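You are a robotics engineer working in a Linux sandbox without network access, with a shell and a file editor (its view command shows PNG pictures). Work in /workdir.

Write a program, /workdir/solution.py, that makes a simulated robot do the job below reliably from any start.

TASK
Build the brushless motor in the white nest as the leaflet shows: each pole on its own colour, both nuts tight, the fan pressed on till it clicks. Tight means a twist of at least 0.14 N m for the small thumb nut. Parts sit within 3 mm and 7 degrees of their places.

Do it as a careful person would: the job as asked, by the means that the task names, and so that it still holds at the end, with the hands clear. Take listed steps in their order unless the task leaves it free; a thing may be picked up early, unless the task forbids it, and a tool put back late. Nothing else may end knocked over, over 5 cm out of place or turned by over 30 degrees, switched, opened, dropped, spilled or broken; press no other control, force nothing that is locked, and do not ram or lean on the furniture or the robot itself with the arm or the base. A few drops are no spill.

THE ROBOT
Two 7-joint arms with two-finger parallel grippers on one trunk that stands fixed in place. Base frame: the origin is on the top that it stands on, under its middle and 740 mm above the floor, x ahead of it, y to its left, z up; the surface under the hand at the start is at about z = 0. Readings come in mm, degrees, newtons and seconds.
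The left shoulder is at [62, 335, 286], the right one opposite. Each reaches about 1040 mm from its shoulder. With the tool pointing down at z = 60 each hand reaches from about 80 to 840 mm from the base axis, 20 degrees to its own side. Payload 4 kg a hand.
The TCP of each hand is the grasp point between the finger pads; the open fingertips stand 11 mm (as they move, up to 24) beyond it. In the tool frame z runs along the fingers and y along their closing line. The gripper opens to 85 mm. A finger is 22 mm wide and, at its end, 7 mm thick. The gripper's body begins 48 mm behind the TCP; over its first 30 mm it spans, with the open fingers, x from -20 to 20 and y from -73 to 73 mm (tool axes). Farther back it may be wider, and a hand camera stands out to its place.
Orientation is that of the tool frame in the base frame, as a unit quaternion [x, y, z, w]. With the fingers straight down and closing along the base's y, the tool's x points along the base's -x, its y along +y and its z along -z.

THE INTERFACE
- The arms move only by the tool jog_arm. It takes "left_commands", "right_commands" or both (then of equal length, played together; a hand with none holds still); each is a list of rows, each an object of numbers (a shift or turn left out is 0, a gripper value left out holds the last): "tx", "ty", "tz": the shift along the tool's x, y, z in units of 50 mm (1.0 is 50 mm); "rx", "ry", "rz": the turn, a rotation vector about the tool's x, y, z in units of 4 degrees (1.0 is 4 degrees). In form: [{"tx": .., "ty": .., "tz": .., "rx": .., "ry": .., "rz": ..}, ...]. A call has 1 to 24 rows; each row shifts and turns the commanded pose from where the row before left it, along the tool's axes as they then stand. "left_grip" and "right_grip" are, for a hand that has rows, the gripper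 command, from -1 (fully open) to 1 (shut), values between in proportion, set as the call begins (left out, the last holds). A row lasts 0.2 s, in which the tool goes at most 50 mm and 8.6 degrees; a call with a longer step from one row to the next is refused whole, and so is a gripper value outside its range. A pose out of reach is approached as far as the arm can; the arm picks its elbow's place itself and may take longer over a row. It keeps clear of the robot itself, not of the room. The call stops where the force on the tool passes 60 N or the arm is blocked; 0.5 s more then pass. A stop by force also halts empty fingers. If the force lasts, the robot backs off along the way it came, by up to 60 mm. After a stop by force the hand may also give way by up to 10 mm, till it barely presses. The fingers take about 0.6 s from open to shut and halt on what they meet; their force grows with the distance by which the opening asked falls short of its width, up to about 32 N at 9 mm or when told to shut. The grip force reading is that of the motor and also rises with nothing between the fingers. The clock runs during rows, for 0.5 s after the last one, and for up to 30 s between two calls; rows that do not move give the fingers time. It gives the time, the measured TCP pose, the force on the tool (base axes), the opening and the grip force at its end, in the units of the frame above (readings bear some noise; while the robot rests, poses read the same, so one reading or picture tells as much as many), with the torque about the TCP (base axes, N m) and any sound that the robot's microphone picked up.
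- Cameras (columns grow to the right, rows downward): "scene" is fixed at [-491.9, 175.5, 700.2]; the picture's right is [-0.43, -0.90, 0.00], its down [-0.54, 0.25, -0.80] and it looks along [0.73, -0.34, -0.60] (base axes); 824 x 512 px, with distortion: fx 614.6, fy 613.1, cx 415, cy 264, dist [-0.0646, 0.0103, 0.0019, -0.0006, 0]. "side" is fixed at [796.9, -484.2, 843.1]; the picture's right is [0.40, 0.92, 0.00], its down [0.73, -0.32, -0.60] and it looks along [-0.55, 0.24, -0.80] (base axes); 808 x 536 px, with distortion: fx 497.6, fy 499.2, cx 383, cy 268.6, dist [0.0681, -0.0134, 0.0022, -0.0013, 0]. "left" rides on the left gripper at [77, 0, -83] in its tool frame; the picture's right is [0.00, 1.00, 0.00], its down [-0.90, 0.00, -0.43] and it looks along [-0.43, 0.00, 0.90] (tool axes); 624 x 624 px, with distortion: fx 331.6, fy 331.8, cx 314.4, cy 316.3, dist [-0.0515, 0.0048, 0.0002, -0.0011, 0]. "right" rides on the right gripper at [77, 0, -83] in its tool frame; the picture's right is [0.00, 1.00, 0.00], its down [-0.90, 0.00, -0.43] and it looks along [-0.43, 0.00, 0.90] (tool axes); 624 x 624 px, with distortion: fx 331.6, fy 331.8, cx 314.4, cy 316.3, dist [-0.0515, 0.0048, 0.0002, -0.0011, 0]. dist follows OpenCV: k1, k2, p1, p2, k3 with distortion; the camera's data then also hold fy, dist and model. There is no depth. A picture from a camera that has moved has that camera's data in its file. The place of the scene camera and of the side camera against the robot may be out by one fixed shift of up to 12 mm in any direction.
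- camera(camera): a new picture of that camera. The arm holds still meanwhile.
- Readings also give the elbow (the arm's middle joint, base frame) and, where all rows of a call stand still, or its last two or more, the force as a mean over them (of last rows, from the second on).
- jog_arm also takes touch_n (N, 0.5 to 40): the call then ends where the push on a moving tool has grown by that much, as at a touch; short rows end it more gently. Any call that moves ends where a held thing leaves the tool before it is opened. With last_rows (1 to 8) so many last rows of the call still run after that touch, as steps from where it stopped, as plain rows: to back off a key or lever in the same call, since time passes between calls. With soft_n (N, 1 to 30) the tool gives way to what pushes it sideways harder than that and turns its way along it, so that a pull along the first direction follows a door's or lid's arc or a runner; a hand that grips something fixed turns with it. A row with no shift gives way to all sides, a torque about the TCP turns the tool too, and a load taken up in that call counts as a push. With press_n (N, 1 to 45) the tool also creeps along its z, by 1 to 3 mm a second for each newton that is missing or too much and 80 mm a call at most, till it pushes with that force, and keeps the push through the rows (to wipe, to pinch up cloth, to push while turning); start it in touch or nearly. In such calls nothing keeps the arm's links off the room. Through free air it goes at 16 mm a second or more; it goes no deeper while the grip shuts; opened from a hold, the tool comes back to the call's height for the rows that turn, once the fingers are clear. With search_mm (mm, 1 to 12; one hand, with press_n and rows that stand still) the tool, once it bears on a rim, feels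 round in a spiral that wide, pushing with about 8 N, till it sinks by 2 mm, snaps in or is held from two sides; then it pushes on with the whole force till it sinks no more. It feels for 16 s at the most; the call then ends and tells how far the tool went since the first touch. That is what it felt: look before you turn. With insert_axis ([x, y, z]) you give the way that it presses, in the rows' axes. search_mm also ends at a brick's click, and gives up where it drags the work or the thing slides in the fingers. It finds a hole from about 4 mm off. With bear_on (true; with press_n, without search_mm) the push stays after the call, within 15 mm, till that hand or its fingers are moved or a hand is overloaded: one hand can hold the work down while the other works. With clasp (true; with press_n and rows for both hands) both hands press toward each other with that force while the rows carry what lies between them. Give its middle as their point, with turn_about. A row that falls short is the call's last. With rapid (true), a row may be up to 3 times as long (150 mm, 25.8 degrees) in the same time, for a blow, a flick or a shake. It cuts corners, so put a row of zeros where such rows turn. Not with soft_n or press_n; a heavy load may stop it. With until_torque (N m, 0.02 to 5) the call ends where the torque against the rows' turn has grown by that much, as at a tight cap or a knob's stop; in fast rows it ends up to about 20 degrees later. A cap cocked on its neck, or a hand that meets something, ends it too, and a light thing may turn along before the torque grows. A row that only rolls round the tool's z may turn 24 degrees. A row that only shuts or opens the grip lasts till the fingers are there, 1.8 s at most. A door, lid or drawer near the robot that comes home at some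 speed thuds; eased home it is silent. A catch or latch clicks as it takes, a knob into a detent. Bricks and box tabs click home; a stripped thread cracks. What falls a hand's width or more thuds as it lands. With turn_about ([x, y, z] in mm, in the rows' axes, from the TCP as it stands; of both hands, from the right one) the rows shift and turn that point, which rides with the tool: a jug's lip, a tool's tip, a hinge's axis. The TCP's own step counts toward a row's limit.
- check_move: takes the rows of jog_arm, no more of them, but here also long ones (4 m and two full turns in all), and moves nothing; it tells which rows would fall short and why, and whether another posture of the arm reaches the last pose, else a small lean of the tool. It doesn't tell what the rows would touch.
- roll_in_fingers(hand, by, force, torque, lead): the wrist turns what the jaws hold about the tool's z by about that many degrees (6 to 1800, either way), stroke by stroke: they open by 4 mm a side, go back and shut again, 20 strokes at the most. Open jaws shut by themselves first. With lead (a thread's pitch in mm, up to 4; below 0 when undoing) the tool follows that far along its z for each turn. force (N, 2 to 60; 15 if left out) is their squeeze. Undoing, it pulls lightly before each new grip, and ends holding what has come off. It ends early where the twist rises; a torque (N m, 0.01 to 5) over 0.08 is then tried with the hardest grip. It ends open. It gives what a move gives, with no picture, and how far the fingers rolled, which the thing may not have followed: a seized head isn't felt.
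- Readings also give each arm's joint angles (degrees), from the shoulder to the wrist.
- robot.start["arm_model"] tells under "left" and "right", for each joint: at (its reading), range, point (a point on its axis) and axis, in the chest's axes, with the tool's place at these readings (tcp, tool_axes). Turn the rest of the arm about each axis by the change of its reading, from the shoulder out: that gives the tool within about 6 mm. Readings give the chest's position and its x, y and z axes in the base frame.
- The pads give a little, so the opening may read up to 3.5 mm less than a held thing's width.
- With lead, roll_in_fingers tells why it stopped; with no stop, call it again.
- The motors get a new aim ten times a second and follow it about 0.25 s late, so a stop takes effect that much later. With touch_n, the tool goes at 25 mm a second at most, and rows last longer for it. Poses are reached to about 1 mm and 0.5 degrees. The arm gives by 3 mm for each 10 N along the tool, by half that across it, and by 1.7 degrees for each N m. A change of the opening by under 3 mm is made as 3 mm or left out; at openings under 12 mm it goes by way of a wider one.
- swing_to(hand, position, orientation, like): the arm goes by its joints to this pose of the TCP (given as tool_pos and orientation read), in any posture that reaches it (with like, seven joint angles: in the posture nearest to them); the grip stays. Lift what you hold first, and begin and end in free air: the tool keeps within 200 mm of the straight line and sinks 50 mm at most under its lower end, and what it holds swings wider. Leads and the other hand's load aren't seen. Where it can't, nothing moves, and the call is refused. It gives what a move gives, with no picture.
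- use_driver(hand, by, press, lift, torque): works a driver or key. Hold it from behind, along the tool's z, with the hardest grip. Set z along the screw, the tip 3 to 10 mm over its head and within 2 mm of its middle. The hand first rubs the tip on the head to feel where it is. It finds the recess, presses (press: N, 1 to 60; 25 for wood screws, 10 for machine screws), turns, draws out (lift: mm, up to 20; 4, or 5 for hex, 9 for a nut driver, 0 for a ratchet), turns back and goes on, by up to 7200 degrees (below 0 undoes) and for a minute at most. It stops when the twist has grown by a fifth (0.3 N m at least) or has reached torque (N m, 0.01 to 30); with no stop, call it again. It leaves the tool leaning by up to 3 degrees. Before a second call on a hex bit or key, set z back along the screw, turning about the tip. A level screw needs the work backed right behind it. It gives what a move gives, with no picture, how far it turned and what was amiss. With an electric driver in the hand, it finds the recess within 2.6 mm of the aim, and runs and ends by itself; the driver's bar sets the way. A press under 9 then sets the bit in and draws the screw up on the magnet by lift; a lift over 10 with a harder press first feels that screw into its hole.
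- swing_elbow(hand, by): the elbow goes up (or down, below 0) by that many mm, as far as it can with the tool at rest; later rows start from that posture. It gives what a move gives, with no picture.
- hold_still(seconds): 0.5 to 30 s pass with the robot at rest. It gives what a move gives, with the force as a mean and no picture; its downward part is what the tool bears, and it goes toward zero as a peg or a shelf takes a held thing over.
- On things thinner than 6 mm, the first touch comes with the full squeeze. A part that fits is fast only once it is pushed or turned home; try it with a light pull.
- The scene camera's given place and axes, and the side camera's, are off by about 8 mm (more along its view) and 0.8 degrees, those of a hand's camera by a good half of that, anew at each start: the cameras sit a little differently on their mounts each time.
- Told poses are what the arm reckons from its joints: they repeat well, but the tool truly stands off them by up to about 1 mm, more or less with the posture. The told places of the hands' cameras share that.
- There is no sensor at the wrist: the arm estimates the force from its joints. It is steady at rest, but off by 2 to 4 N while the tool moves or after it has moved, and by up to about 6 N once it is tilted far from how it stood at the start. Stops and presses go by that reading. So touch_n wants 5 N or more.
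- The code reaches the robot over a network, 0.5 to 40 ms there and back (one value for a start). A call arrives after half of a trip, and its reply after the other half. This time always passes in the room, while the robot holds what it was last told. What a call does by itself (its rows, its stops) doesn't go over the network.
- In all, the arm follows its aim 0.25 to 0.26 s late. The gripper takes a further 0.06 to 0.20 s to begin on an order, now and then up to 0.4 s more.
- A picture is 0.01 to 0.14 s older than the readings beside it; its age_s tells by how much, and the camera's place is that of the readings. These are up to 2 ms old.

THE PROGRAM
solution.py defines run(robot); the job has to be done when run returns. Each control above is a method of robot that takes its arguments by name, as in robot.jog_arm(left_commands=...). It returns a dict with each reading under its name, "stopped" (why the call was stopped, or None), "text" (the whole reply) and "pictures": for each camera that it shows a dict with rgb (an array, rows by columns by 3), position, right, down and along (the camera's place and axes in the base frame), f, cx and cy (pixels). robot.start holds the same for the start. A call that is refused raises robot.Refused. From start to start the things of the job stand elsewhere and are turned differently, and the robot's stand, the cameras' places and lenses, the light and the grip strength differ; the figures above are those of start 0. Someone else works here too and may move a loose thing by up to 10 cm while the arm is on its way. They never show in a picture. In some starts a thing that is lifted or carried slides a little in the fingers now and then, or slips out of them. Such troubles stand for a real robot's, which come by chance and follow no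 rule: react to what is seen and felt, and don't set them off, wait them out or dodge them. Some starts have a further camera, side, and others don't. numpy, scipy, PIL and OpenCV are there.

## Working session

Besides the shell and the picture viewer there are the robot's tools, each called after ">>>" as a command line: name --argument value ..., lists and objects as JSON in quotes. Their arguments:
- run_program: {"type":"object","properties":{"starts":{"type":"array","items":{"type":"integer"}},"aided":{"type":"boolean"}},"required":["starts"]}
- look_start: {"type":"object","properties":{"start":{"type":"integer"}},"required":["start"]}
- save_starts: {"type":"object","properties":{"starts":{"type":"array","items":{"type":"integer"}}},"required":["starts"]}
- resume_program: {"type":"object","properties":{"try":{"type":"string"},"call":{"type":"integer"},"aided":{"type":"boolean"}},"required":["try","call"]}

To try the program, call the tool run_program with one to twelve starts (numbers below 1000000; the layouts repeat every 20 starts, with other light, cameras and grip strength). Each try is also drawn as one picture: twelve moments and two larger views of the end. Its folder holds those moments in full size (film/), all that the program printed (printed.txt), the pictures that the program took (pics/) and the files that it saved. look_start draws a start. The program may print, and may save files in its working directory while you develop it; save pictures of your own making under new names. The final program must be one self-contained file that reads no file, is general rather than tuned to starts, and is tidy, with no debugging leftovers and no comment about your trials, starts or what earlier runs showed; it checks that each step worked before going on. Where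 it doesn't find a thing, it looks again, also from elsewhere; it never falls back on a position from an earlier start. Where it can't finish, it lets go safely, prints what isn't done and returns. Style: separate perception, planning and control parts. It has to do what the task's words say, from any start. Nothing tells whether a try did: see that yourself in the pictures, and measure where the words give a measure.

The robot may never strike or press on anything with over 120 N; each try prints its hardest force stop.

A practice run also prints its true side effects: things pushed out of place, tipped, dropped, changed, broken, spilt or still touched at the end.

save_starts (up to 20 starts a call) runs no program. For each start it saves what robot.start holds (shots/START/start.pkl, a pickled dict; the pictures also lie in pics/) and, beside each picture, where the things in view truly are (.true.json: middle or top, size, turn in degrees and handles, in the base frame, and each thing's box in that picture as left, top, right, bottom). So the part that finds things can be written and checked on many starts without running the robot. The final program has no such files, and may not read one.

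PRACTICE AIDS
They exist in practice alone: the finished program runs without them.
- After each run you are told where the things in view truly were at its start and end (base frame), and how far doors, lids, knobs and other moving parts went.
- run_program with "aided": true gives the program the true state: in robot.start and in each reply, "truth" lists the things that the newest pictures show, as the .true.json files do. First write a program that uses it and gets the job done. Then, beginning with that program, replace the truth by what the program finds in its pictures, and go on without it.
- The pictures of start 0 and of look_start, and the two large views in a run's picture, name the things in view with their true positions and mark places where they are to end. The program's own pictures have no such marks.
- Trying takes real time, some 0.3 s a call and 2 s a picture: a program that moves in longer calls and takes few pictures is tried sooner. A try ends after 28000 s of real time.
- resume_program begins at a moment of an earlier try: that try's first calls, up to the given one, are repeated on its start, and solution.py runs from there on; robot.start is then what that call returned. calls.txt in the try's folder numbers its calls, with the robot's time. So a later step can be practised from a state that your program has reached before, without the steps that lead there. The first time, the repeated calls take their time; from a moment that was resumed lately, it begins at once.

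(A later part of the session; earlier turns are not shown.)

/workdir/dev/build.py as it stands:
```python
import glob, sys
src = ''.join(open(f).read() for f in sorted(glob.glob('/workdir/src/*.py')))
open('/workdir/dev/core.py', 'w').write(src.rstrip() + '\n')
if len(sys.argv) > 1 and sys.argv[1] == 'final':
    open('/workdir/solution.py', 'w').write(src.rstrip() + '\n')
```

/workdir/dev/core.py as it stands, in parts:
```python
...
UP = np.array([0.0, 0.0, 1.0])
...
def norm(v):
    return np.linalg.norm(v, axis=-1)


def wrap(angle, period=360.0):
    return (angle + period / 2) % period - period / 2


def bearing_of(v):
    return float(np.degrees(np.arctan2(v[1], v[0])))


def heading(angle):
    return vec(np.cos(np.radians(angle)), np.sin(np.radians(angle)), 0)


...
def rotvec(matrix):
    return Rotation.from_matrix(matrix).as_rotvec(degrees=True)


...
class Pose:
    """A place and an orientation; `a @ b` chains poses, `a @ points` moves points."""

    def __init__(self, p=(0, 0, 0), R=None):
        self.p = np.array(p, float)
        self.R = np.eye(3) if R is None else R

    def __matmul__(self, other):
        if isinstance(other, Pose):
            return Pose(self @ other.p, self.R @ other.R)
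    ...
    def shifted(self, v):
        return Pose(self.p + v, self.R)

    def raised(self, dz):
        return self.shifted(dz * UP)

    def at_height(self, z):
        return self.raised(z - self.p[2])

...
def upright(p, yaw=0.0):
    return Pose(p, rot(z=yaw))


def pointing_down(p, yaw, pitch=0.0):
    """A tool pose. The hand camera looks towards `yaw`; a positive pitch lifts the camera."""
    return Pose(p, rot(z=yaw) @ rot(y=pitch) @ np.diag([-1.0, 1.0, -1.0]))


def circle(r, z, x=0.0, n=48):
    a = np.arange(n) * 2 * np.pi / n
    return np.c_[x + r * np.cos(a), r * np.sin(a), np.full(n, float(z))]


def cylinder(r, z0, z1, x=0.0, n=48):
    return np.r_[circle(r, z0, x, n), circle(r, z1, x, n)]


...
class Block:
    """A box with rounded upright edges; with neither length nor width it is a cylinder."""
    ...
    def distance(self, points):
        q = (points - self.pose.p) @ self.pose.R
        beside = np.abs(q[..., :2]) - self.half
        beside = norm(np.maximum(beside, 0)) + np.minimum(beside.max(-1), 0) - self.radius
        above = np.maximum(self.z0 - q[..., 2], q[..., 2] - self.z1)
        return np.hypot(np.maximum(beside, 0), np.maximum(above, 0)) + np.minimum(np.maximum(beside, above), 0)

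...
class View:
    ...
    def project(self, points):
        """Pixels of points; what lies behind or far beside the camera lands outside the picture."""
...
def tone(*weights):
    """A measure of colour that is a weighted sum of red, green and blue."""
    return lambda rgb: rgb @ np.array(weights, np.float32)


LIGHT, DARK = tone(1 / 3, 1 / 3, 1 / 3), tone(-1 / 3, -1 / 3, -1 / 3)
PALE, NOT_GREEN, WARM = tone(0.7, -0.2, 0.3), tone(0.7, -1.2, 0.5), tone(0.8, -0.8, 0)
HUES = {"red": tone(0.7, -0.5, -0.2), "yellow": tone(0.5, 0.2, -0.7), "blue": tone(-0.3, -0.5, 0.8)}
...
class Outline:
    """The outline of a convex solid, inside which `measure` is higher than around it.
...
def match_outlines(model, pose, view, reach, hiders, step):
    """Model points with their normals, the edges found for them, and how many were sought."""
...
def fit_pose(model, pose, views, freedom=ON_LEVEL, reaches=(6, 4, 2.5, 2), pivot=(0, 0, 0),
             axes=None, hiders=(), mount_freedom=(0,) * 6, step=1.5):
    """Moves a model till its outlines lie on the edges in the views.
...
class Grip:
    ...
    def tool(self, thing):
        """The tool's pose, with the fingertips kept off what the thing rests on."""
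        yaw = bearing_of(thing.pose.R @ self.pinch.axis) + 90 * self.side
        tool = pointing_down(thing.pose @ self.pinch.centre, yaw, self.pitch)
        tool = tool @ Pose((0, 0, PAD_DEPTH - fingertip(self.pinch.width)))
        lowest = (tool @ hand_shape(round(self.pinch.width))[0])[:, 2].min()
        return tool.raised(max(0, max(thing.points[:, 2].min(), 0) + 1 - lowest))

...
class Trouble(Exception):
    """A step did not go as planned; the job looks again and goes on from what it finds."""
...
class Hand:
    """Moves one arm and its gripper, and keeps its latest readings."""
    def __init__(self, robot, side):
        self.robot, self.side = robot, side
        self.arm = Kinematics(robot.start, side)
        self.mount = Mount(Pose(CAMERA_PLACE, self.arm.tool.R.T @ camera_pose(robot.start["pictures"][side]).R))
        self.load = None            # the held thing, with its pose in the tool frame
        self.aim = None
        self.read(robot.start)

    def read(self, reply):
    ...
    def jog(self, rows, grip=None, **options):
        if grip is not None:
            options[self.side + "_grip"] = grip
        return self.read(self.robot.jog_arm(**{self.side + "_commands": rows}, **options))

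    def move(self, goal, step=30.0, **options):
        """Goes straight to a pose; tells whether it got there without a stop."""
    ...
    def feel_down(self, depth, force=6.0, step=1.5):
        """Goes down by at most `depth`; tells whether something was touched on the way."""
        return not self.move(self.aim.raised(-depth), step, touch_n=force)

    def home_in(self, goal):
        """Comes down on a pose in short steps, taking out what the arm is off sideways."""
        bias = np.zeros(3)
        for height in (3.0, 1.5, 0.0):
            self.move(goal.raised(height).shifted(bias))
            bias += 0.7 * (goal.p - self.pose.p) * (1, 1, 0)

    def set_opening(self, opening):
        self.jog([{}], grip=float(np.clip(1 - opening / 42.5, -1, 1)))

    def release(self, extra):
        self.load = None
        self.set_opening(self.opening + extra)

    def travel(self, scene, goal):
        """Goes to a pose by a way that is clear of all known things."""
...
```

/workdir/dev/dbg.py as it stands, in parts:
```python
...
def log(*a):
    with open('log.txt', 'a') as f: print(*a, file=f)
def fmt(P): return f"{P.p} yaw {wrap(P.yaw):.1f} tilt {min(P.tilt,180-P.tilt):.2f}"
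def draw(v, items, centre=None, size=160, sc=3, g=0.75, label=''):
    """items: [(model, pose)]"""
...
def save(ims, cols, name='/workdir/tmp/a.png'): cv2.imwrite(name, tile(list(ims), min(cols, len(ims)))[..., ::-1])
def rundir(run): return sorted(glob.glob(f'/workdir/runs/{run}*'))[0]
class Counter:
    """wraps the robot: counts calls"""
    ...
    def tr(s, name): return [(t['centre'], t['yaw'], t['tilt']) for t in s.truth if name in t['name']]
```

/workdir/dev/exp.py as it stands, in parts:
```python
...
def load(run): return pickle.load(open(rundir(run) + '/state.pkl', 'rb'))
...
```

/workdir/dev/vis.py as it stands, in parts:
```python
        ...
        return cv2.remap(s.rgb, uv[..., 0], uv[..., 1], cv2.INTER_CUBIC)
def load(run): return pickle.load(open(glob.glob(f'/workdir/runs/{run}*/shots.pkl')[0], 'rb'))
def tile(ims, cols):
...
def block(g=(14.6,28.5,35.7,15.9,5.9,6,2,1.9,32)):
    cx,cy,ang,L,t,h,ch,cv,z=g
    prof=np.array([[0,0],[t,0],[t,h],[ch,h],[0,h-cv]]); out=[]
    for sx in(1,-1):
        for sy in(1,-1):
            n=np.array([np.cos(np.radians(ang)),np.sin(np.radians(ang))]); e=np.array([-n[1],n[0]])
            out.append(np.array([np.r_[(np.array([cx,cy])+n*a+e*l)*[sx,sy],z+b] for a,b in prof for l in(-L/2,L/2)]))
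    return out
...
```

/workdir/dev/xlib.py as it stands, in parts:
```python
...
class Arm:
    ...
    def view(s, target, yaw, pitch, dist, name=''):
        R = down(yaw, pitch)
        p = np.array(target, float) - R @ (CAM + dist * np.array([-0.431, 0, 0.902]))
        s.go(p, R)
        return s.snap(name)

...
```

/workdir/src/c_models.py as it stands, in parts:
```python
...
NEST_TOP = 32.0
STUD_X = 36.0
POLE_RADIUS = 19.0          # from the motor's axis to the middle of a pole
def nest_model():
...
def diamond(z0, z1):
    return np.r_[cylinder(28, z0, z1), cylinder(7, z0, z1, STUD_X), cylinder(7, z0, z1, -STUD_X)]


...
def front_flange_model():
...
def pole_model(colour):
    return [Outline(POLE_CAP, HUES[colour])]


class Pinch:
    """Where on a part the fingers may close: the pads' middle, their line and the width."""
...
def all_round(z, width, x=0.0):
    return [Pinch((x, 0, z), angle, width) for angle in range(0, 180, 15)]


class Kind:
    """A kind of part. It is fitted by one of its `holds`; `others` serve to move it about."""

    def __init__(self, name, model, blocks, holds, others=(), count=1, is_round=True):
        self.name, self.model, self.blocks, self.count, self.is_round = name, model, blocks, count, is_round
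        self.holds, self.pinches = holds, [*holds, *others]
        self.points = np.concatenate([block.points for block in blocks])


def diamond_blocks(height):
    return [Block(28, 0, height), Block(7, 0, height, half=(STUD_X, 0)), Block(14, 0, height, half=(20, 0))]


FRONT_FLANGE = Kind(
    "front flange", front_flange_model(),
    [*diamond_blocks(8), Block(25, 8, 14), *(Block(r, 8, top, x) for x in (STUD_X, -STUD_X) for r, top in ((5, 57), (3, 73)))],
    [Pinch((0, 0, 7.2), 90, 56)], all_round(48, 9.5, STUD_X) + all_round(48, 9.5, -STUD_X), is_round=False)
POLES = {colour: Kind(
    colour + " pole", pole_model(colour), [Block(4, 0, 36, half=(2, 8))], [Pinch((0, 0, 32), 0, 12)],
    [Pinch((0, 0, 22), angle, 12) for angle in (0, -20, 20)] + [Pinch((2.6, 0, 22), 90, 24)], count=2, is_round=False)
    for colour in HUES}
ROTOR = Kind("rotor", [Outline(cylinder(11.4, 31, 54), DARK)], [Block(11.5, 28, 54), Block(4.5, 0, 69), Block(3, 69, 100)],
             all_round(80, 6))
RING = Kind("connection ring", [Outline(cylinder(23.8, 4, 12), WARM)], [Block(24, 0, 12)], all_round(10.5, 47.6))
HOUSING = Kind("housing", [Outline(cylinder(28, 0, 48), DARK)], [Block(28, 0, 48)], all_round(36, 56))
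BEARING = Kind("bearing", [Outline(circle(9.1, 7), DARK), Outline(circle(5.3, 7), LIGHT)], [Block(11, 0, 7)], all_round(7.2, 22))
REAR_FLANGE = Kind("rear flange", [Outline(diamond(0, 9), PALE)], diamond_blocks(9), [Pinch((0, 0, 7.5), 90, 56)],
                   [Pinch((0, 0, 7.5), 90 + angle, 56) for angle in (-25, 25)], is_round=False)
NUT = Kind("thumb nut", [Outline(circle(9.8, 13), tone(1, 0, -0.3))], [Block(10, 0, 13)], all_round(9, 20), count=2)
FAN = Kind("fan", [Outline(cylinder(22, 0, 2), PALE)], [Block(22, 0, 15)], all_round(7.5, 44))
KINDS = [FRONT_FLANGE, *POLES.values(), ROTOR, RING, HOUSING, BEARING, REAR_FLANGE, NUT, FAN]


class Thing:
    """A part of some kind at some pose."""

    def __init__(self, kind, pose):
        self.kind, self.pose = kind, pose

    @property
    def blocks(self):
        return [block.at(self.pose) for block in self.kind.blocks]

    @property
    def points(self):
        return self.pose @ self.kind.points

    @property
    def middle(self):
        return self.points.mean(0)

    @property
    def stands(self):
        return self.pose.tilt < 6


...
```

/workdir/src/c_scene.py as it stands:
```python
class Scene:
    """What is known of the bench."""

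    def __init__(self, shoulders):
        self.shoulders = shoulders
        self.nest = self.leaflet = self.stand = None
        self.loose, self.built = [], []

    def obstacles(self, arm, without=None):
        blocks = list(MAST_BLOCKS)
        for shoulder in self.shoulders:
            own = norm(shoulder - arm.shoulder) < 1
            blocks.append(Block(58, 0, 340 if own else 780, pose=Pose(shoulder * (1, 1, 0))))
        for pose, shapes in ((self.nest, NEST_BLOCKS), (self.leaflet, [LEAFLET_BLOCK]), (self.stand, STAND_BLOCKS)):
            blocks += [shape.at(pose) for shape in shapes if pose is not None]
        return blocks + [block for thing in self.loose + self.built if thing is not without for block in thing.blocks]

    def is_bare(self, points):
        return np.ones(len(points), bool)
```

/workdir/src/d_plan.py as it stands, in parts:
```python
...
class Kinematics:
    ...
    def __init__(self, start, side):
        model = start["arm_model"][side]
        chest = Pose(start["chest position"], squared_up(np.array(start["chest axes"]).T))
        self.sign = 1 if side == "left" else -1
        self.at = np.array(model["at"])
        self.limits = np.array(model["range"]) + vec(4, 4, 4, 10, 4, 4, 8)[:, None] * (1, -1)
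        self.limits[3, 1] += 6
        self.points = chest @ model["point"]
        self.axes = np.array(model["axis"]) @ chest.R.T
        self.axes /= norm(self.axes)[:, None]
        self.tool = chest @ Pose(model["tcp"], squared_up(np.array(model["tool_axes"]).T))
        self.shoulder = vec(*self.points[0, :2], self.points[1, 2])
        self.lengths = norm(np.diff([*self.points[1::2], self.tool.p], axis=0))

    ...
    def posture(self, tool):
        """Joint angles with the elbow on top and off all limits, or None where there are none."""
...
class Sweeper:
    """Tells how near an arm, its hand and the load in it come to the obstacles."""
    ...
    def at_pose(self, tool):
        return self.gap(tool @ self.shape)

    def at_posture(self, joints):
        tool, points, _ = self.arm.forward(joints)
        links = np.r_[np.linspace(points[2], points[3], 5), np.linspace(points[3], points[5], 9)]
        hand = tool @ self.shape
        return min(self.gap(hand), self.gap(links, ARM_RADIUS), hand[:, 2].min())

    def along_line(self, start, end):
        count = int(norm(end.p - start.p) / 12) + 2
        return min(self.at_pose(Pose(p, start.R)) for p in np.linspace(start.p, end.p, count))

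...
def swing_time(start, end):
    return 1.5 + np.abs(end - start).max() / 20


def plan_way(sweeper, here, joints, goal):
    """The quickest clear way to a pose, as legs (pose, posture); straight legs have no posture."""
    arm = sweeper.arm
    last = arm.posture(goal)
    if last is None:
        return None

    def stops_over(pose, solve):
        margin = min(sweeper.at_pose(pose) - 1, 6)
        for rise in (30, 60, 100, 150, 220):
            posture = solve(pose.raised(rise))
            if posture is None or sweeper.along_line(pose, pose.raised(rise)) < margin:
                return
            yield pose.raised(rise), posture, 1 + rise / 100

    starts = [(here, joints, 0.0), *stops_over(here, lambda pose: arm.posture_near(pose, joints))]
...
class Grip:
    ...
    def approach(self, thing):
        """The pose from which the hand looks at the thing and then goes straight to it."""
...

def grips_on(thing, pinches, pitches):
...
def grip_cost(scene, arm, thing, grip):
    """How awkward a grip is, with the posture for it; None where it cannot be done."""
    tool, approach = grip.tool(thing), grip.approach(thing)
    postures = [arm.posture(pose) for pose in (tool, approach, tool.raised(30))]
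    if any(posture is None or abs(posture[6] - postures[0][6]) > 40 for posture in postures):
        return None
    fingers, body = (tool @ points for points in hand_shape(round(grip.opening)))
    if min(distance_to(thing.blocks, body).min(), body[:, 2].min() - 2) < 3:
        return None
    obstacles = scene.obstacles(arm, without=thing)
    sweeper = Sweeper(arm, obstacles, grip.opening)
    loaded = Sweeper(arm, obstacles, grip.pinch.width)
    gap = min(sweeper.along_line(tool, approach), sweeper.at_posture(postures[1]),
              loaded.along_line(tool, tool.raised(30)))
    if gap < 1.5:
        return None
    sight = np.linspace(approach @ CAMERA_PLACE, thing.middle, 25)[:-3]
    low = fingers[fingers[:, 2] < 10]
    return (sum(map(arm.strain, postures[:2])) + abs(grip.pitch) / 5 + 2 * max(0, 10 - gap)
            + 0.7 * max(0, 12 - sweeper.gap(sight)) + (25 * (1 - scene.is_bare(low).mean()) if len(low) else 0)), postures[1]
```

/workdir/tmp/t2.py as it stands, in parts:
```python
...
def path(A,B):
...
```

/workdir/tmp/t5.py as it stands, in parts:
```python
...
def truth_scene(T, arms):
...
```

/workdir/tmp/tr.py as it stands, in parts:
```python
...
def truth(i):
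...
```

View /workdir/tmp/a.png

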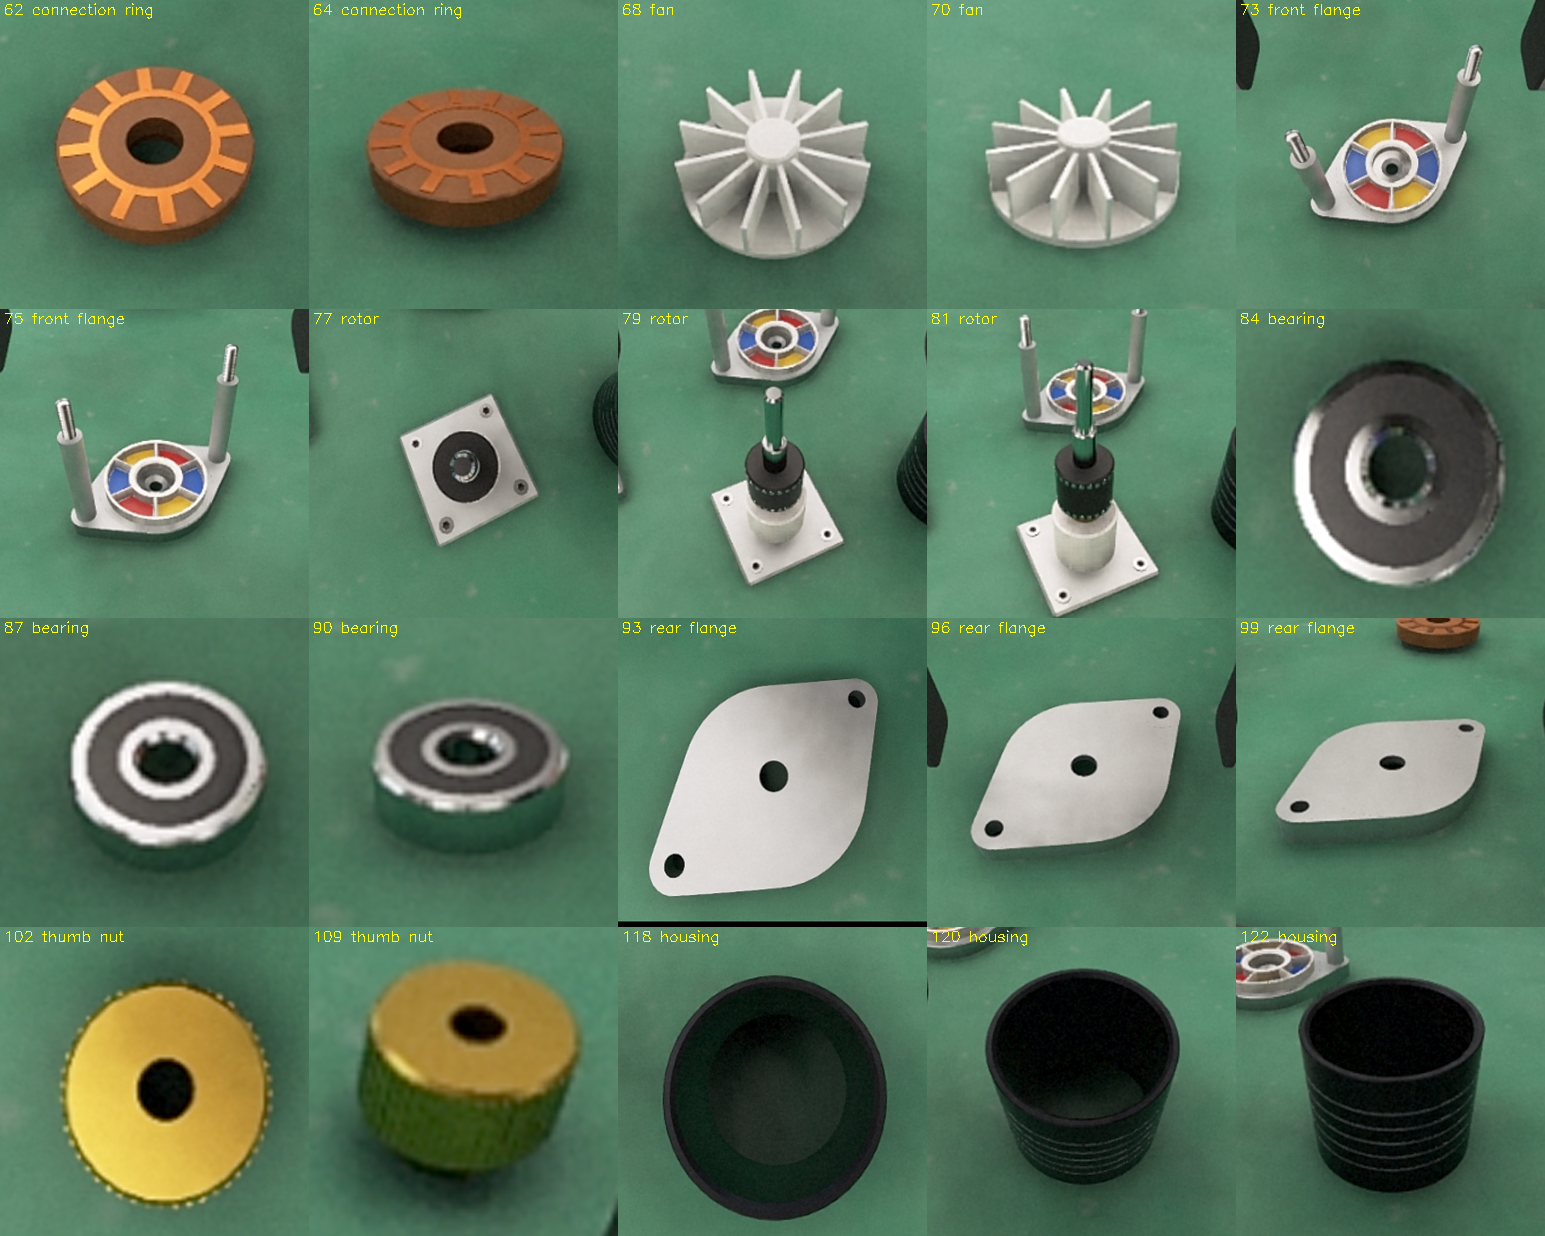

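```bash
cd /workdir; cat > tmp/t7.py <<'EOF'
import sys; sys.path.insert(0,'/workdir/dev')
from exp import *
from scipy.optimize import least_squares
def near(points, eye): return np.sum(points * (eye - points) * (1, 1, 0), 1) > 0
def far(points, eye): return ~near(points, eye)
def fit_circle(V, m, p, r, z, where=None, fix=()):
    q=np.r_[p[:2],r,z].astype(float)
    for reach in (6,4,3,2,2):
        D=[]
        for v in V:
            P,n,e,c=match_outlines([Outline(circle(q[2],q[3],n=96),m,where)],upright([*q[:2],0]),v,reach,(),1.0)
            D.append((v,P[:,:2]/q[2],n,e))
        def res(u):
            return np.r_[np.concatenate([np.sum((v.project(np.c_[u[:2]+u[2]*d,np.full(len(d),u[3])])-e)*n,1) for v,d,n,e in D]),[100*(u[k]-q[k]) for k in fix]]
        s=least_squares(res,q,loss='soft_l1',f_scale=.3); q=s.x
    return q, round(float(np.median(np.abs(s.fun))),2), len(s.fun)
if __name__=='__main__':
    st=load('018'); sc=st['S']['scene']
    def go(name,items,k=0,ns=None):
        th=[t for t in sc.loose if t.kind==name][k]
        V=[v for v in st['shots'] if v.tag==name and norm((v.tool.p-th.pose.p)[:2])<100]
        p=th.pose.p
        for i,(lab,m,r,z,w,*fx) in enumerate(items):
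            o=fit_circle(V,m,p,r,z,w,fx[0] if fx else ((0,1) if i else ())); print(name,lab,o[0]-np.r_[th.pose.p[:2],0,0],o[1:],len(V))
            if i==0: p=o[0]
    go('connection ring',[('top far',WARM,23.8,11.5,far),('hole',DARK,7,11.5,None),('low',WARM,23.8,4,near),('copper in',DARK,11,12,None)])
    go('fan',[('base',PALE,22,0,near),('hub',LIGHT,5.5,15,near)])
    go('bearing',[('seal out',DARK,9.1,7,None),('seal in',LIGHT,5.3,7,None),('hole',DARK,3.4,7,None),('outer',PALE,11,6.5,far)])
    go('rear flange',[('hole',DARK,4,9,None)])
    for k in (0,1): go('thumb nut',[('hole',DARK,2.5,13,None),('top',tone(1,0,-.3),9.7,13,None)],k)
    go('housing',[('top far',DARK,28,48,far),('inner',DARK,25.5,48,None),('bottom',DARK,28,0,near)])
    go('rotor',[('magnet top',DARK,11.4,58,far),('tip',LIGHT,2.5,106,None),('stand',DARK,11.4,32,near)])
    go('front flange',[('hub',dull,12.8,13,far),('bore',DARK,8,14,None),('hole',DARK,3.3,6,None)])
EOF
python3 tmp/t7.py; python3 -c "
import sys; sys.path.insert(0,'tmp')
from tr import truth
for t in truth(6): print(t['name'],t['size'],t['foot_top_z'],t['yaw'])"
```

```text
connection ring top far [-0.35  0.62 24.04 10.34] (0.12, 339) 2
connection ring hole [-0.34  0.63  7.   10.74] (0.11, 182) 2
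connection ring low [-0.34  0.62 24.03  2.88] (0.18, 273) 2
connection ring copper in [-0.35  0.62 11.34 13.87] (0.71, 146) 2
fan base [ 1.76  0.81 21.86  2.17] (0.18, 242) 2
fan hub [ 1.75  0.81  4.76 13.75] (0.46, 60) 2
bearing seal out [0.89 0.87 9.62 6.73] (1.01, 444) 3
bearing seal in [0.9  0.29 5.41 6.97] (0.41, 203) 3
bearing hole [0.87 0.82 3.78 6.38] (0.48, 135) 3
bearing outer [ 1.01  0.23 10.82  6.75] (0.28, 331) 3
rear flange hole [ 0.81 -0.68  4.39  9.36] (0.15, 215) 3
thumb nut hole [ 1.21 -0.16  2.78 13.85] (0.12, 139) 3
thumb nut top [ 1.2  -0.15  9.53 13.71] (0.24, 469) 3
thumb nut hole [-0.22 -0.4   2.79 13.25] (0.22, 143) 3
thumb nut top [-0.24 -0.4   9.5  13.17] (0.29, 474) 3
housing top far [ 0.73  0.61 28.15 47.36] (0.13, 1053) 3
housing inner [ 0.75  0.65 26.21 48.25] (0.25, 960) 3
housing bottom [ 0.73  0.52 28.06  0.15] (0.11, 266) 3
rotor magnet top [ 1.06  0.26 11.42 61.56] (0.09, 286) 3
rotor tip [  1.05   0.26   3.02 105.26] (0.33, 114) 3
rotor stand [ 1.05  0.26  7.78 24.63] (0.49, 53) 3
front flange hub [ 0.84  0.22 12.98 12.67] (0.13, 125) 2
front flange bore [ 0.84  0.22  9.43 11.83] (0.22, 193) 2
front flange hole [0.84 0.22 3.26 5.1 ] (0.19, 64) 2
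blue stator pole [12.0, 24.0, 36.0] [0.0, 36.0] 180.0
blue stator pole [12.0, 24.0, 36.0] [0.0, 36.0] -172.0
connection ring [48.0, 48.0, 12.0] [0.0, 12.0] -87.0
cooling fan [44.0, 44.0, 15.0] [0.0, 15.0] 87.0
front flange [86.0, 56.0, 72.0] [0.0, 73.0] -85.0
leaflet [420.0, 193.0, 265.0] [0.0, 265.0] -82.0
magnet rotor [23.0, 23.0, 100.0] [6.0, 106.0] -90.0
rear bearing [22.0, 22.0, 7.0] [0.0, 7.0] -115.0
rear flange [86.0, 56.0, 9.0] [0.0, 9.0] 59.0
red stator pole [12.0, 24.0, 36.0] [4.0, 40.0] -118.0
red stator pole [12.0, 24.0, 36.0] [0.0, 36.0] -56.0
small thumb nut [20.0, 20.0, 13.0] [0.0, 13.0] 132.0
small thumb nut [20.0, 20.0, 13.0] [0.0, 13.0] 25.0
stator housing [56.0, 56.0, 48.0] [0.0, 48.0] 111.0
yellow stator pole [12.0, 24.0, 36.0] [0.0, 36.0] 109.0
yellow stator pole [12.0, 24.0, 36.0] [0.0, 36.0] 121.0
```

```bash
cd /workdir; python3 - <<'EOF'
s=open('src/c_models.py').read()
a=s.index('class Kind:'); b=s.index('class Thing:')
s=s[:a]+'''class Kind:
    """A kind of part. It is fitted by one of its `holds`; `others` serve to move it about.

    It looks the same when turned by `period`.
    """

    def __init__(self, name, model, blocks, holds, others=(), count=1, period=15):
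        self.name, self.model, self.blocks, self.count, self.period = name, model, blocks, count, period
        self.holds, self.pinches = holds, [*holds, *others]
        self.points = np.concatenate([block.points for block in blocks])
        self.height = max(block.z1 for block in blocks)


def diamond_blocks(height):
    return [Block(28, 0, height), Block(7, 0, height, half=(STUD_X, 0)), Block(14, 0, height, half=(20, 0))]


def near_side(points, eye):
    return np.sum(points * (eye - points) * (1, 1, 0), 1) > 0


def far_side(points, eye):
    return ~near_side(points, eye)


BRASS = tone(1, 0, -0.3)
FRONT_FLANGE = Kind(
    "front flange", front_flange_model(),
    [*diamond_blocks(8), Block(25, 8, 14), *(Block(r, 8, top, x) for x in (STUD_X, -STUD_X) for r, top in ((5, 57), (3, 73)))],
    [Pinch((0, 0, 7.2), 90, 56)], all_round(48, 9.5, STUD_X) + all_round(48, 9.5, -STUD_X), period=180)
POLES = {colour: Kind(
    colour + " pole", pole_model(colour), [Block(4, 0, 36, half=(2, 8))], [Pinch((0, 0, 32), 0, 12)],
    [Pinch((0, 0, 22), angle, 12) for angle in (0, -20, 20)] + [Pinch((2.6, 0, 22), 90, 24)], count=2, period=360)
    for colour in HUES}
ROTOR = Kind("rotor", [Outline(cylinder(11.4, 32, 55.5), DARK)], [Block(11.5, 28, 56), Block(4.5, 0, 69), Block(3, 69, 100)],
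             all_round(84, 6))
RING = Kind("connection ring", [Outline(cylinder(24, 3, 10.6), WARM), Outline(circle(7, 10.8), DARK)],
            [Block(24, 3, 11.5), Block(12, 0, 3)], all_round(10, 48), period=30)
HOUSING = Kind("housing", [Outline(cylinder(28, 0, 47.6), DARK)], [Block(28, 0, 48)], all_round(36, 56))
BEARING = Kind("bearing", [Outline(circle(9.2, 7), DARK), Outline(circle(5.4, 7), LIGHT)], [Block(11, 0, 7)], all_round(7.2, 22))
REAR_FLANGE = Kind("rear flange", [Outline(diamond(9, 9), PALE), Outline(circle(4.35, 9), DARK),
                                   *(Outline(circle(2.9, 9, x), DARK) for x in (STUD_X, -STUD_X))],
                   diamond_blocks(9), [Pinch((0, 0, 7.5), 90, 56)],
                   [Pinch((0, 0, 7.5), 90 + angle, 56) for angle in (-25, 25)], period=180)
NUT = Kind("thumb nut", [Outline(circle(9.5, 13), BRASS), Outline(circle(2.8, 13), DARK)], [Block(10, 3, 13), Block(5, 0, 3)],
           all_round(9.5, 20), count=2)
FAN = Kind("fan", [Outline(cylinder(21.9, 0, 2), PALE, near_side)], [Block(22, 0, 15)], all_round(7.2, 44))
KINDS = [FRONT_FLANGE, *POLES.values(), ROTOR, RING, HOUSING, BEARING, REAR_FLANGE, NUT, FAN]


'''+s[b:]
s=s.replace('''    @property
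    def middle(self):''','''    @property
    def solids(self):
        return [block.points for block in self.blocks]

    @property
    def middle(self):''')
open('src/c_models.py','w').write(s)

s=open('src/d_plan.py').read()
s=s.replace('''    if last is None:
        return None

    def stops_over''','''    if last is None or sweeper.at_pose(goal) < 1.5:
        return None

    def stops_over''')
s+='''class Seat:
    """Where a part ends, in the nest's frame; coming down, it may first touch `entry` above that."""

    def __init__(self, kind, p, entry, yaw=0.0):
        self.kind, self.pose, self.entry = kind, upright(p, yaw), entry

    def poses(self, nest):
        return [nest @ self.pose @ upright((0, 0, 0), yaw) for yaw in range(0, 360, self.kind.period)]


def pole_seat(colour, angle, entry):
    return Seat(POLES[colour], POLE_RADIUS * heading(angle) + 40 * UP, entry, angle)


SEATS = [Seat(FRONT_FLANGE, (0, 0, NEST_TOP), 6),
         pole_seat("yellow", 90, 6), pole_seat("red", 210, 6), pole_seat("blue", 330, 6),
         pole_seat("red", 30, 36), pole_seat("blue", 150, 36), pole_seat("yellow", 270, 36),
         Seat(ROTOR, (0, 0, 17), 59), Seat(RING, (0, 0, 73), 44), Seat(HOUSING, (0, 0, 40), 45),
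         Seat(BEARING, (0, 0, 86), 31), Seat(REAR_FLANGE, (0, 0, 88), 29),
         Seat(NUT, (STUD_X, 0, 97), 8), Seat(NUT, (-STUD_X, 0, 97), 8), Seat(FAN, (0, 0, 104), 13)]


def hover_pose(scene, held, pose):
    """The tool pose from which a held part goes straight down to `pose`."""
    points = pose @ held.kind.points
    top = max([0.0, *(block.points[:, 2].max() for block in scene.obstacles()
                      if block.z1 < 150 and block.distance((points * (1, 1, 0) + block.points[-1] * UP)).min() < 25)])
    return (pose @ held.pose.inv).raised(max(top - points[:, 2].min(), 0) + 15)


def put_cost(scene, arm, held, pose, opening):
    """How awkward it is to bring a held part to a pose, with the posture above it; or None."""
    tool, hover = pose @ held.pose.inv, hover_pose(scene, held, pose)
    postures = [arm.posture(tool), arm.posture(hover)]
    if any(posture is None for posture in postures) or abs(postures[0][6] - postures[1][6]) > 40:
        return None
    others = [block for block in scene.obstacles(arm) if block not in scene.pole_blocks]
    sweeper = Sweeper(arm, scene.obstacles(arm, beside=held.kind), opening)
    gap = min(sweeper.along_line(tool, hover), sweeper.at_posture(postures[1]))
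    if gap < 0.5:
        return None
    return sum(map(arm.strain, postures)) + 2 * max(0, 6 - gap), postures[1]


def plan_fitting(scene, hands, seat, changes):
    """The cheapest (cost, hand, thing, grip, pose) to bring a standing part straight to its seat."""
    plans = []
    for hand in hands:
        ends = {}
        for thing in scene.loose:
            if thing.kind is not seat.kind or not thing.stands:
                continue
            for grip in grips_on(thing, thing.kind.holds, (0,)):
                taking = grip_cost(scene, hand.arm, thing, grip)
                if taking is None:
                    continue
                held = Thing(thing.kind, grip.tool(thing).inv @ thing.pose)
                for pose in seat.poses(scene.nest):
                    yaw = round((pose @ held.pose.inv).yaw - scene.nest.yaw) % 360
                    if yaw not in ends:
                        ends[yaw] = put_cost(scene, hand.arm, held, pose, grip.pinch.width + 6)
                    if ends[yaw] is not None:
                        time = swing_time(hand.joints, taking[1]) + 2 * swing_time(taking[1], ends[yaw][1])
                        plans.append((taking[0] + ends[yaw][0] + time / 3 + changes[hand], hand, thing, grip, pose))
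    return min(plans, key=lambda plan: plan[0], default=None)


'''
s=s.replace("    others = [block for block in scene.obstacles(arm) if block not in scene.pole_blocks]\n","")
s=s.replace("scene.obstacles(arm, beside=held.kind), opening)","scene.obstacles(arm, without=neighbours), opening)")
s=s.replace("    sweeper = Sweeper(arm, scene.obstacles(arm, without=neighbours)","    neighbours = [thing for thing in scene.built if held.kind in POLES.values() and thing.kind in POLES.values()]\n    sweeper = Sweeper(arm, scene.obstacles(arm, without=neighbours)")
s=s.replace("scene.obstacles(arm, without=thing)","scene.obstacles(arm, without=[thing])")
open('src/d_plan.py','w').write(s)
s=open('src/c_scene.py').read()
s=s.replace("def obstacles(self, arm, without=None):","def obstacles(self, arm=None, without=()):").replace("own = norm","own = arm is None or norm").replace("if thing is not without","if thing not in without")
open('src/c_scene.py','w').write(s)
EOF
cat > src/f_job.py <<'EOF'
# ======================================================================================
# The job
# ======================================================================================

class Job:
    def __init__(self, robot):
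        self.hands = [Hand(robot, side) for side in ("left", "right")]
        self.scene = Scene([hand.arm.shoulder for hand in self.hands])
        self.busy = None

    def post(self, hand, radius, azimuth, pitch=0.0):
        azimuth *= hand.arm.sign
        return pointing_down(hand.arm.shoulder + radius * heading(azimuth), azimuth + 180, pitch).at_height(340)

    def park(self, hand):
        hand.travel(self.scene, self.post(hand, 280, 100))

    def use(self, hand):
        if self.busy not in (None, hand):
            self.park(self.busy)
        self.busy = hand

    def take(self, hand, thing, grip):
        self.use(hand)
        hand.set_opening(grip.opening)
        hand.travel(self.scene, grip.approach(thing))
        fit = fit_pose(thing.kind.model, thing.pose, [hand.look()], (10, 10, 0.3, 0, 0, 20), (10, 6, 4, 2.5, 2))
        if fit.score < 0.4:
            raise Trouble(f"the {thing.kind.name} is not where it was")
        thing.pose = fit.pose
        tool = grip.tool(thing)
        hand.move(grip.approach(thing))
        if not hand.move(tool.raised(3), 10, touch_n=8):
            raise Trouble("the fingers met something")
        hand.home_in(tool)
        hand.set_opening(0)
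        if not -4.5 < hand.opening - grip.pinch.width < 2.5:
            raise Trouble(f"the fingers did not close on the {thing.kind.name}")
        held = hand.pose.inv @ thing.pose
        hand.load = Thing(thing.kind, held.shifted(-(held @ grip.pinch.centre) * (0, 1, 0)))
        self.scene.loose.remove(thing)
        self.check_load(hand, hand.look())
        hand.move(hand.aim.raised(35 if thing.kind is ROTOR else 14))

    def check_load(self, hand, view):
        load = hand.load
        fit = fit_pose(load.kind.model, view.tool @ load.pose, [view], (1, 0.5, 2, 0, 0, 2), (8, 6, 4, 2.5, 2), axes=view.tool.R)
        return view.tool.inv @ fit.pose

    def locate_nest(self, view, hiders):
        hiders = [*hiders, *(solid for thing in self.scene.built for solid in thing.solids)]
        return fit_pose(nest_model(), self.scene.nest, [view], (3, 3, 0.3, 0, 0, 1), hiders=hiders)


EOF
cat > dev/exp.py <<'EOF'
from dbg import *
import sys, re, json, core, copyreg
sys.path.insert(0, '/workdir/tmp')
from tr import truth
from t5 import kind_of, truth_scene
def kind_named(n): return [k for k in KINDS if k.name == n][0]
copyreg.pickle(Kind, lambda k: (kind_named, (k.name,)))
def start_no(): return int(re.search(r'start(\d+)', os.getcwd()).group(1))
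def load(run, name='state'): return pickle.load(open(rundir(run) + f'/{name}.pkl', 'rb'))
class Spy(Counter):
    verbose = False
    def __getattr__(s, name):
        f = Counter.__getattr__(s, name)
        def call(**k):
            r = f(**k)
            if name != 'camera':
                side = k.get('hand') or ('left' if 'left_commands' in k else 'right')
                snd = {a: v for a, v in r.items() if 'sound' in a or 'hear' in a}
                opts = {a: v for a, v in k.items() if not a.endswith('commands') and a not in ('hand', 'position', 'orientation', 'like')}
                line = f"{s.n} {name} {side} {opts or ''} at {np.array(r[side + '_tool_pos'])} F {np.array(r[side + '_wrist_force'])} w {r[side + '_gripper_width']} t {r['time_s']} {r['stopped'] or ''} {snd or ''}"
                with open('moves.txt', 'a') as o: print(line, file=o)
                if s.verbose or snd or (r['stopped'] and 'touch_n' not in k): log(line[:330])
            return r
        return call
_fit = core.fit_pose
class X:
    def __init__(s, robot, state=None, name='state'):
        s.ims = []; s.shots = []
        if state:
            st = load(state, name); s.robot = Spy(robot, st['n']); s.job = st['job']; s.S = st['S']
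            s.job.__class__ = Job
            for h in s.job.hands: h.robot = s.robot
        else:
            s.robot = Spy(robot); s.job = Job(s.robot); s.S = {}
            s.job.scene = truth_scene(truth(start_no() % 20), [h.arm for h in s.job.hands])
        s.scene = s.job.scene; s.H = {h.side: h for h in s.job.hands}; s.show = True
        look = Hand.look
        def spy_look(h):
            v = look(h); v.n = s.robot.n; v.tag = ''; v.load = h.load and Thing(h.load.kind, h.load.pose); s.shots.append(v); return v
        Hand.look = spy_look
        def spy_fit(model, pose, views, *a, **k):
            f = _fit(model, pose, views, *a, **k); v = views[-1]
            if s.show and len(views) == 1:
                name = ([q.name for q in KINDS if q.model is model] + ['model'])[0]
                log(f'   fit {v.n} {name}: moved(tool) {(f.pose.p - pose.p) @ v.tool.R} dyaw {wrap(f.pose.yaw - pose.yaw):.1f} score {f.score:.2f} len {f.length:.0f} at {f.pose.p}')
                px = np.concatenate([v.project(f.pose @ o.solid) for o in model]); c = np.concatenate([f.pose @ o.solid for o in model])
                size = int(np.clip(np.ptp(px, axis=0).max() * 1.4, 70, 330))
                s.ims.append(draw(v, [(model, f.pose)], centre=(c.min(0) + c.max(0)) / 2, size=size, sc=310 / size, label=f'{v.n} {name} {f.score:.2f}')[:309, :309])
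            return f
        core.fit_pose = s.fit = spy_fit
    def go(s, h, P): h.travel(s.scene, P)
    def snap(s, h, c, size=200, label=''):
        v = h.look(); s.ims.append(draw(v, [], centre=c, size=size, sc=310 / size, label=f'{v.n} {label}')[:309, :309]); return v
    def end(s, name='state', cols=5):
        if s.ims: save(s.ims[-20:], cols, 'dbg.png'); save(s.ims[-20:], cols)
        log('saved', name, 'call', s.robot.n)
        for h in s.H.values(): h.robot = None; h.reply = {k: v for k, v in h.reply.items() if k != 'pictures'}
        for v in s.shots: v._clear = None
        pickle.dump(dict(job=s.job, S=s.S, n=s.robot.n), open(name + '.pkl', 'wb')); pickle.dump(s.shots, open('shots.pkl', 'wb'))
        for h in s.H.values(): h.robot = s.robot
POSTS = ((260, 40), (430, 0), (420, -40), (200, -15), (190, -80))
def survey(x, h):
    for r, az in POSTS:
        x.go(h, x.job.post(h, r, az, 10)); h.look().tag = 'survey'
def calibrate(x, h):
    c = x.scene.nest.p; V = []; yaw = bearing_of(c - h.arm.shoulder) + 180
    for d, z, turn in ((0, 230, 0), (0, 130, -75), (45, 130, 0), (0, 90, 0), (-45, 130, 0), (0, 130, 75)):
        P = pointing_down(c + [0, 0, z] + d * heading(yaw + 90), yaw + turn)
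        try: x.go(h, P)
        except Trouble as e: log('skip', d, z, turn, e); continue
        V.append(h.look()); V[-1].tag = 'calib'
    f = fit_pose(nest_model(), x.scene.nest, V, reaches=(20, 14, 10, 7, 5, 3, 2, 2), mount_freedom=(9, 9, 9, .5, .5, .5))
    log(h.side, fmt(f.pose), f.score, h.mount.true.p - h.mount.told.p, rotvec(h.mount.true.R @ h.mount.told.R.T), 't', h.reply['time_s'])
    x.scene.nest = x.S.setdefault('nests', {})[h.side] = f.pose
def begin(x, look=True):
    L, R = x.H['left'], x.H['right']
    for h in (L, R): h.move(h.aim.at_height(max(340, h.aim.p[2]))); h.set_opening(0)
    x.job.busy = L
    for h in (R, L):
        x.job.use(h)
        if look: survey(x, h)
        calibrate(x, h)
def fetch(x, seat):
    J = x.job
    cost, h, thing, grip, pose = plan_fitting(x.scene, J.hands, seat, {g: 0 if g is J.busy else 8 for g in J.hands})
    log('---', seat.kind.name, h.side, round(cost, 1), thing.pose.p, 'call', x.robot.n)
    J.take(h, thing, grip); log('   width', h.opening, 'held', h.load.pose.p)
    rel = x.scene.nest.inv @ pose
    x.go(h, hover_pose(x.scene, h.load, pose))
    v = h.look(); J.check_load(h, v)
    f = J.locate_nest(v, Thing(seat.kind, v.tool @ h.load.pose).solids)
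    x.S['rel'] = rel; x.S['nest'] = f.pose if f.score > .6 and f.length > 60 else x.S['nests'][h.side]
    return h, x.S['nest'] @ rel @ h.load.pose.inv
def lower(x, h, T, frm, to=-2, off=(0, 0, 0), force=6):
    h.home_in(T.raised(frm).shifted(np.array(off))); hit = h.feel_down(frm - to, force)
    log('   lower', 'hit' if hit else 'free', 'rel', h.pose.p - T.p, 'F', h.force, x.robot.n); return h.pose.p[2] - T.p[2]
def leave(x, h, extra=6):
    th = Thing(h.load.kind, x.S['nest'] @ x.S['rel']); h.release(extra); x.scene.built.append(th)
    h.move(h.aim.at_height(max(h.aim.p[2] + 30, max(t.points[:, 2].max() for t in x.scene.built) + 45)), 15)
    x.snap(h, x.scene.nest.p + [0, 0, 65], 250, 'after'); log('   want', th.pose.p + [0, 0, th.kind.height / 2], round(th.pose.yaw), [t for t in x.robot.tr(th.kind.name.replace(' pole', '').split()[-1]) if norm(np.array(t[0][:2]) - x.scene.nest.p[:2]) < 60])
EOF
cat > solution.py <<'EOF'
import sys
sys.path.insert(0, '/workdir/dev')
from exp import *
def run(robot):
    x = X(robot)
    begin(x, False); x.end('s0')
    for k, seat in enumerate(SEATS[:7]):
        h, T = fetch(x, seat); x.end(f'h{k}')
        if seat.entry > 20:
            out = 1.5 * heading(x.S['nest'].yaw + seat.pose.yaw)
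            z = lower(x, h, T, 39, 16, out)
            if z < 18: lower(x, h, T, 13)
        else: lower(x, h, T, seat.entry + 3)
        leave(x, h, 14 if k == 0 else 6); x.end(f's{k + 1}')
EOF
python3 dev/build.py; python3 - <<'EOF'
import sys,time; sys.path.insert(0,'/workdir/dev')
from exp import *
s=pickle.load(open('shots/6/start.pkl','rb'))
class R: start=s
J=Job(R); sc=truth_scene(truth(6),[h.arm for h in J.hands])
for seat in SEATS:
    t=time.time(); p=plan_fitting(sc,J.hands,seat,{h:0 for h in J.hands})
    print(seat.kind.name, p and (round(p[0],1),p[1].side,round(hover_pose(sc,Thing(seat.kind,Pose()),p[4]).p[2])), round(time.time()-t,1))
    if p: sc.loose.remove(p[2]); sc.built.append(Thing(seat.kind,p[4]))
EOF
```

```text
front flange (np.float64(11.5), 'right', 47) 0.1
yellow pole (np.float64(4.8), 'left', 104) 0.3
red pole None 0.3
blue pole None 0.3
red pole None 0.4
blue pole None 0.4
yellow pole (np.float64(9.1), 'right', 104) 0.1
rotor (np.float64(2.8), 'left', 120) 2.5
connection ring (np.float64(7.8), 'right', 132) 3.9
housing (np.float64(3.4), 'left', 132) 2.6
bearing None 3.3
rear flange (np.float64(7.4), 'left', 132) 0.4
thumb nut (np.float64(7.3), 'right', 132) 2.1
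thumb nut (np.float64(7.3), 'left', 132) 1.1
fan (np.float64(4.3), 'left', 132) 1.1
```

```bash
cd /workdir; python3 - <<'EOF'
s=open('src/d_plan.py').read()
s=s.replace("    neighbours = [thing for thing in scene.built if held.kind in POLES.values() and thing.kind in POLES.values()]\n    sweeper = Sweeper(arm, scene.obstacles(arm, without=neighbours), opening)","    sweeper = Sweeper(arm, scene.obstacles(arm, without=scene.built if held.kind in POLES.values() else ()), opening)")
s=s.replace("Seat(BEARING, (0, 0, 86), 31)","Seat(BEARING, (0, 0, 88), 31)")
open('src/d_plan.py','w').write(s)
EOF
python3 dev/build.py
```

```text
(no output)
```

>>> run_program --starts '[6]' --aided true

```text
start 6: the program crashed; ended at 101 s after 44 calls; force stops 0; side effects: bl front is still touched; picture: runs/019_start6/film.png
truly, at the start (base frame, mm): front flange middle [295.0, 221.0, 36.0], turned -85.0 degrees; red stator pole middle [398.0, -255.0, 18.0], turned -56.0 degrees; yellow stator pole middle [400.0, -12.0, 18.0], turned 109.0 degrees; blue stator pole middle [270.0, -23.0, 18.0], turned -172.0 degrees; red stator pole middle [309.0, -72.0, 22.0], turned -118.0 degrees; yellow stator pole middle [505.0, -277.0, 18.0], turned 121.0 degrees; blue stator pole middle [175.0, -141.0, 18.0], turned 180.0 degrees; magnet rotor middle [395.0, 175.0, 56.0], turned -90.0 degrees; connection ring middle [167.0, 91.0, 6.0], turned -87.0 degrees; stator housing middle [415.0, 267.0, 24.0], turned 111.0 degrees; rear bearing middle [233.0, -133.0, 4.0], turned -115.0 degrees; rear flange middle [188.0, -51.0, 5.0], turned 59.0 degrees; small thumb nut middle [429.0, -314.0, 7.0], turned 25.0 degrees; small thumb nut middle [289.0, -275.0,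 7.0], turned 132.0 degrees; cooling fan middle [383.0, 402.0, 8.0], turned 87.0 degrees; leaflet middle [648.0, 59.0, 133.0], turned -82.0 degrees
truly, at the end (base frame, mm): front flange middle [308.0, 202.0, 38.0], turned -92.0 degrees; red stator pole middle [398.0, -255.0, 18.0], turned -56.0 degrees; yellow stator pole middle [400.0, -12.0, 18.0], turned 109.0 degrees; blue stator pole middle [270.0, -23.0, 18.0], turned -172.0 degrees; red stator pole middle [309.0, -72.0, 22.0], turned -118.0 degrees; yellow stator pole middle [505.0, -277.0, 18.0], turned 121.0 degrees; blue stator pole middle [175.0, -141.0, 18.0], turned 180.0 degrees; magnet rotor middle [395.0, 175.0, 56.0], turned -90.0 degrees; connection ring middle [167.0, 91.0, 6.0], turned -87.0 degrees; stator housing middle [415.0, 267.0, 24.0], turned 111.0 degrees; rear bearing middle [233.0, -133.0, 4.0], turned -115.0 degrees; rear flange middle [188.0, -51.0, 5.0], turned 59.0 degrees; small thumb nut middle [429.0, -314.0, 7.0], turned 25.0 degrees; small thumb nut middle [289.0, -275.0, 7.0], turned 132.0 degrees; cooling fan middle [383.0, 402.0, 8.0], turned 87.0 degrees; leaflet middle [648.0, 59.0, 133.0], turned -82.0 degrees
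Traceback (most recent call last):
  File "solution.py", line 8, in run
    h, T = fetch(x, seat); x.end(f'h{k}')
           ~~~~~^^^^^^^^^
  File "/workdir/dev/exp.py", line 89, in fetch
    x.go(h, hover_pose(x.scene, h.load, pose))
    ~~~~^^^^^^^^^^^^^^^^^^^^^^^^^^^^^^^^^^^^^^
  File "/workdir/dev/exp.py", line 51, in go
    def go(s, h, P): h.travel(s.scene, P)
                     ~~~~~~~~^^^^^^^^^^^^
  File "/workdir/dev/core.py", line 965, in travel
    if not (self.move(pose) if joints is None else self.swing(pose, joints)):
                                                   ~~~~~~~~~~^^^^^^^^^^^^^^
  File "/workdir/dev/core.py", line 920, in swing
    return self.read(reply)
           ~~~~~~~~~^^^^^^^
  File "/workdir/dev/core.py", line 910, in read
    raise Dropped(f"the {self.load.kind.name} slipped out of the fingers")
core.Dropped: the front flange slipped out of the fingers
```

```bash
cd /workdir; cat runs/019*/log.txt | cut -c1-220
```

```text
right [299.75  50.38   0.  ] yaw 90.1 tilt 0.00 0.9958745874587459 [-2.25 -2.72  4.97] [-0.35  0.54  0.01] t 38.4
left [301.01  49.94   0.  ] yaw 90.0 tilt 0.00 1.0 [ 0.3  -3.07 -0.55] [-0.4  -0.41 -0.31] t 71.5
saved s0 call 30
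--- front flange right 20.3 [295. 221.   0.] call 30
   fit 35 front flange: moved(tool) [ 0.32 -0.25  0.18] dyaw -0.2 score 0.85 len 342 at [294.72 221.29  -0.18]
   fit 42 front flange: moved(tool) [-0.85 -0.02  1.16] dyaw -0.1 score 0.83 len 448 at [293.91 220.22  -1.73]
   width 56.0 held [ 0.09 -0.02 20.78]
44 swing_to right  at [307.3 155.2  64.2] F [1.6 0.3 0.2] w 9.2 t 101.2 stopped (right hand): the held thing left the tool; the commanded pose is now the measured one 
```

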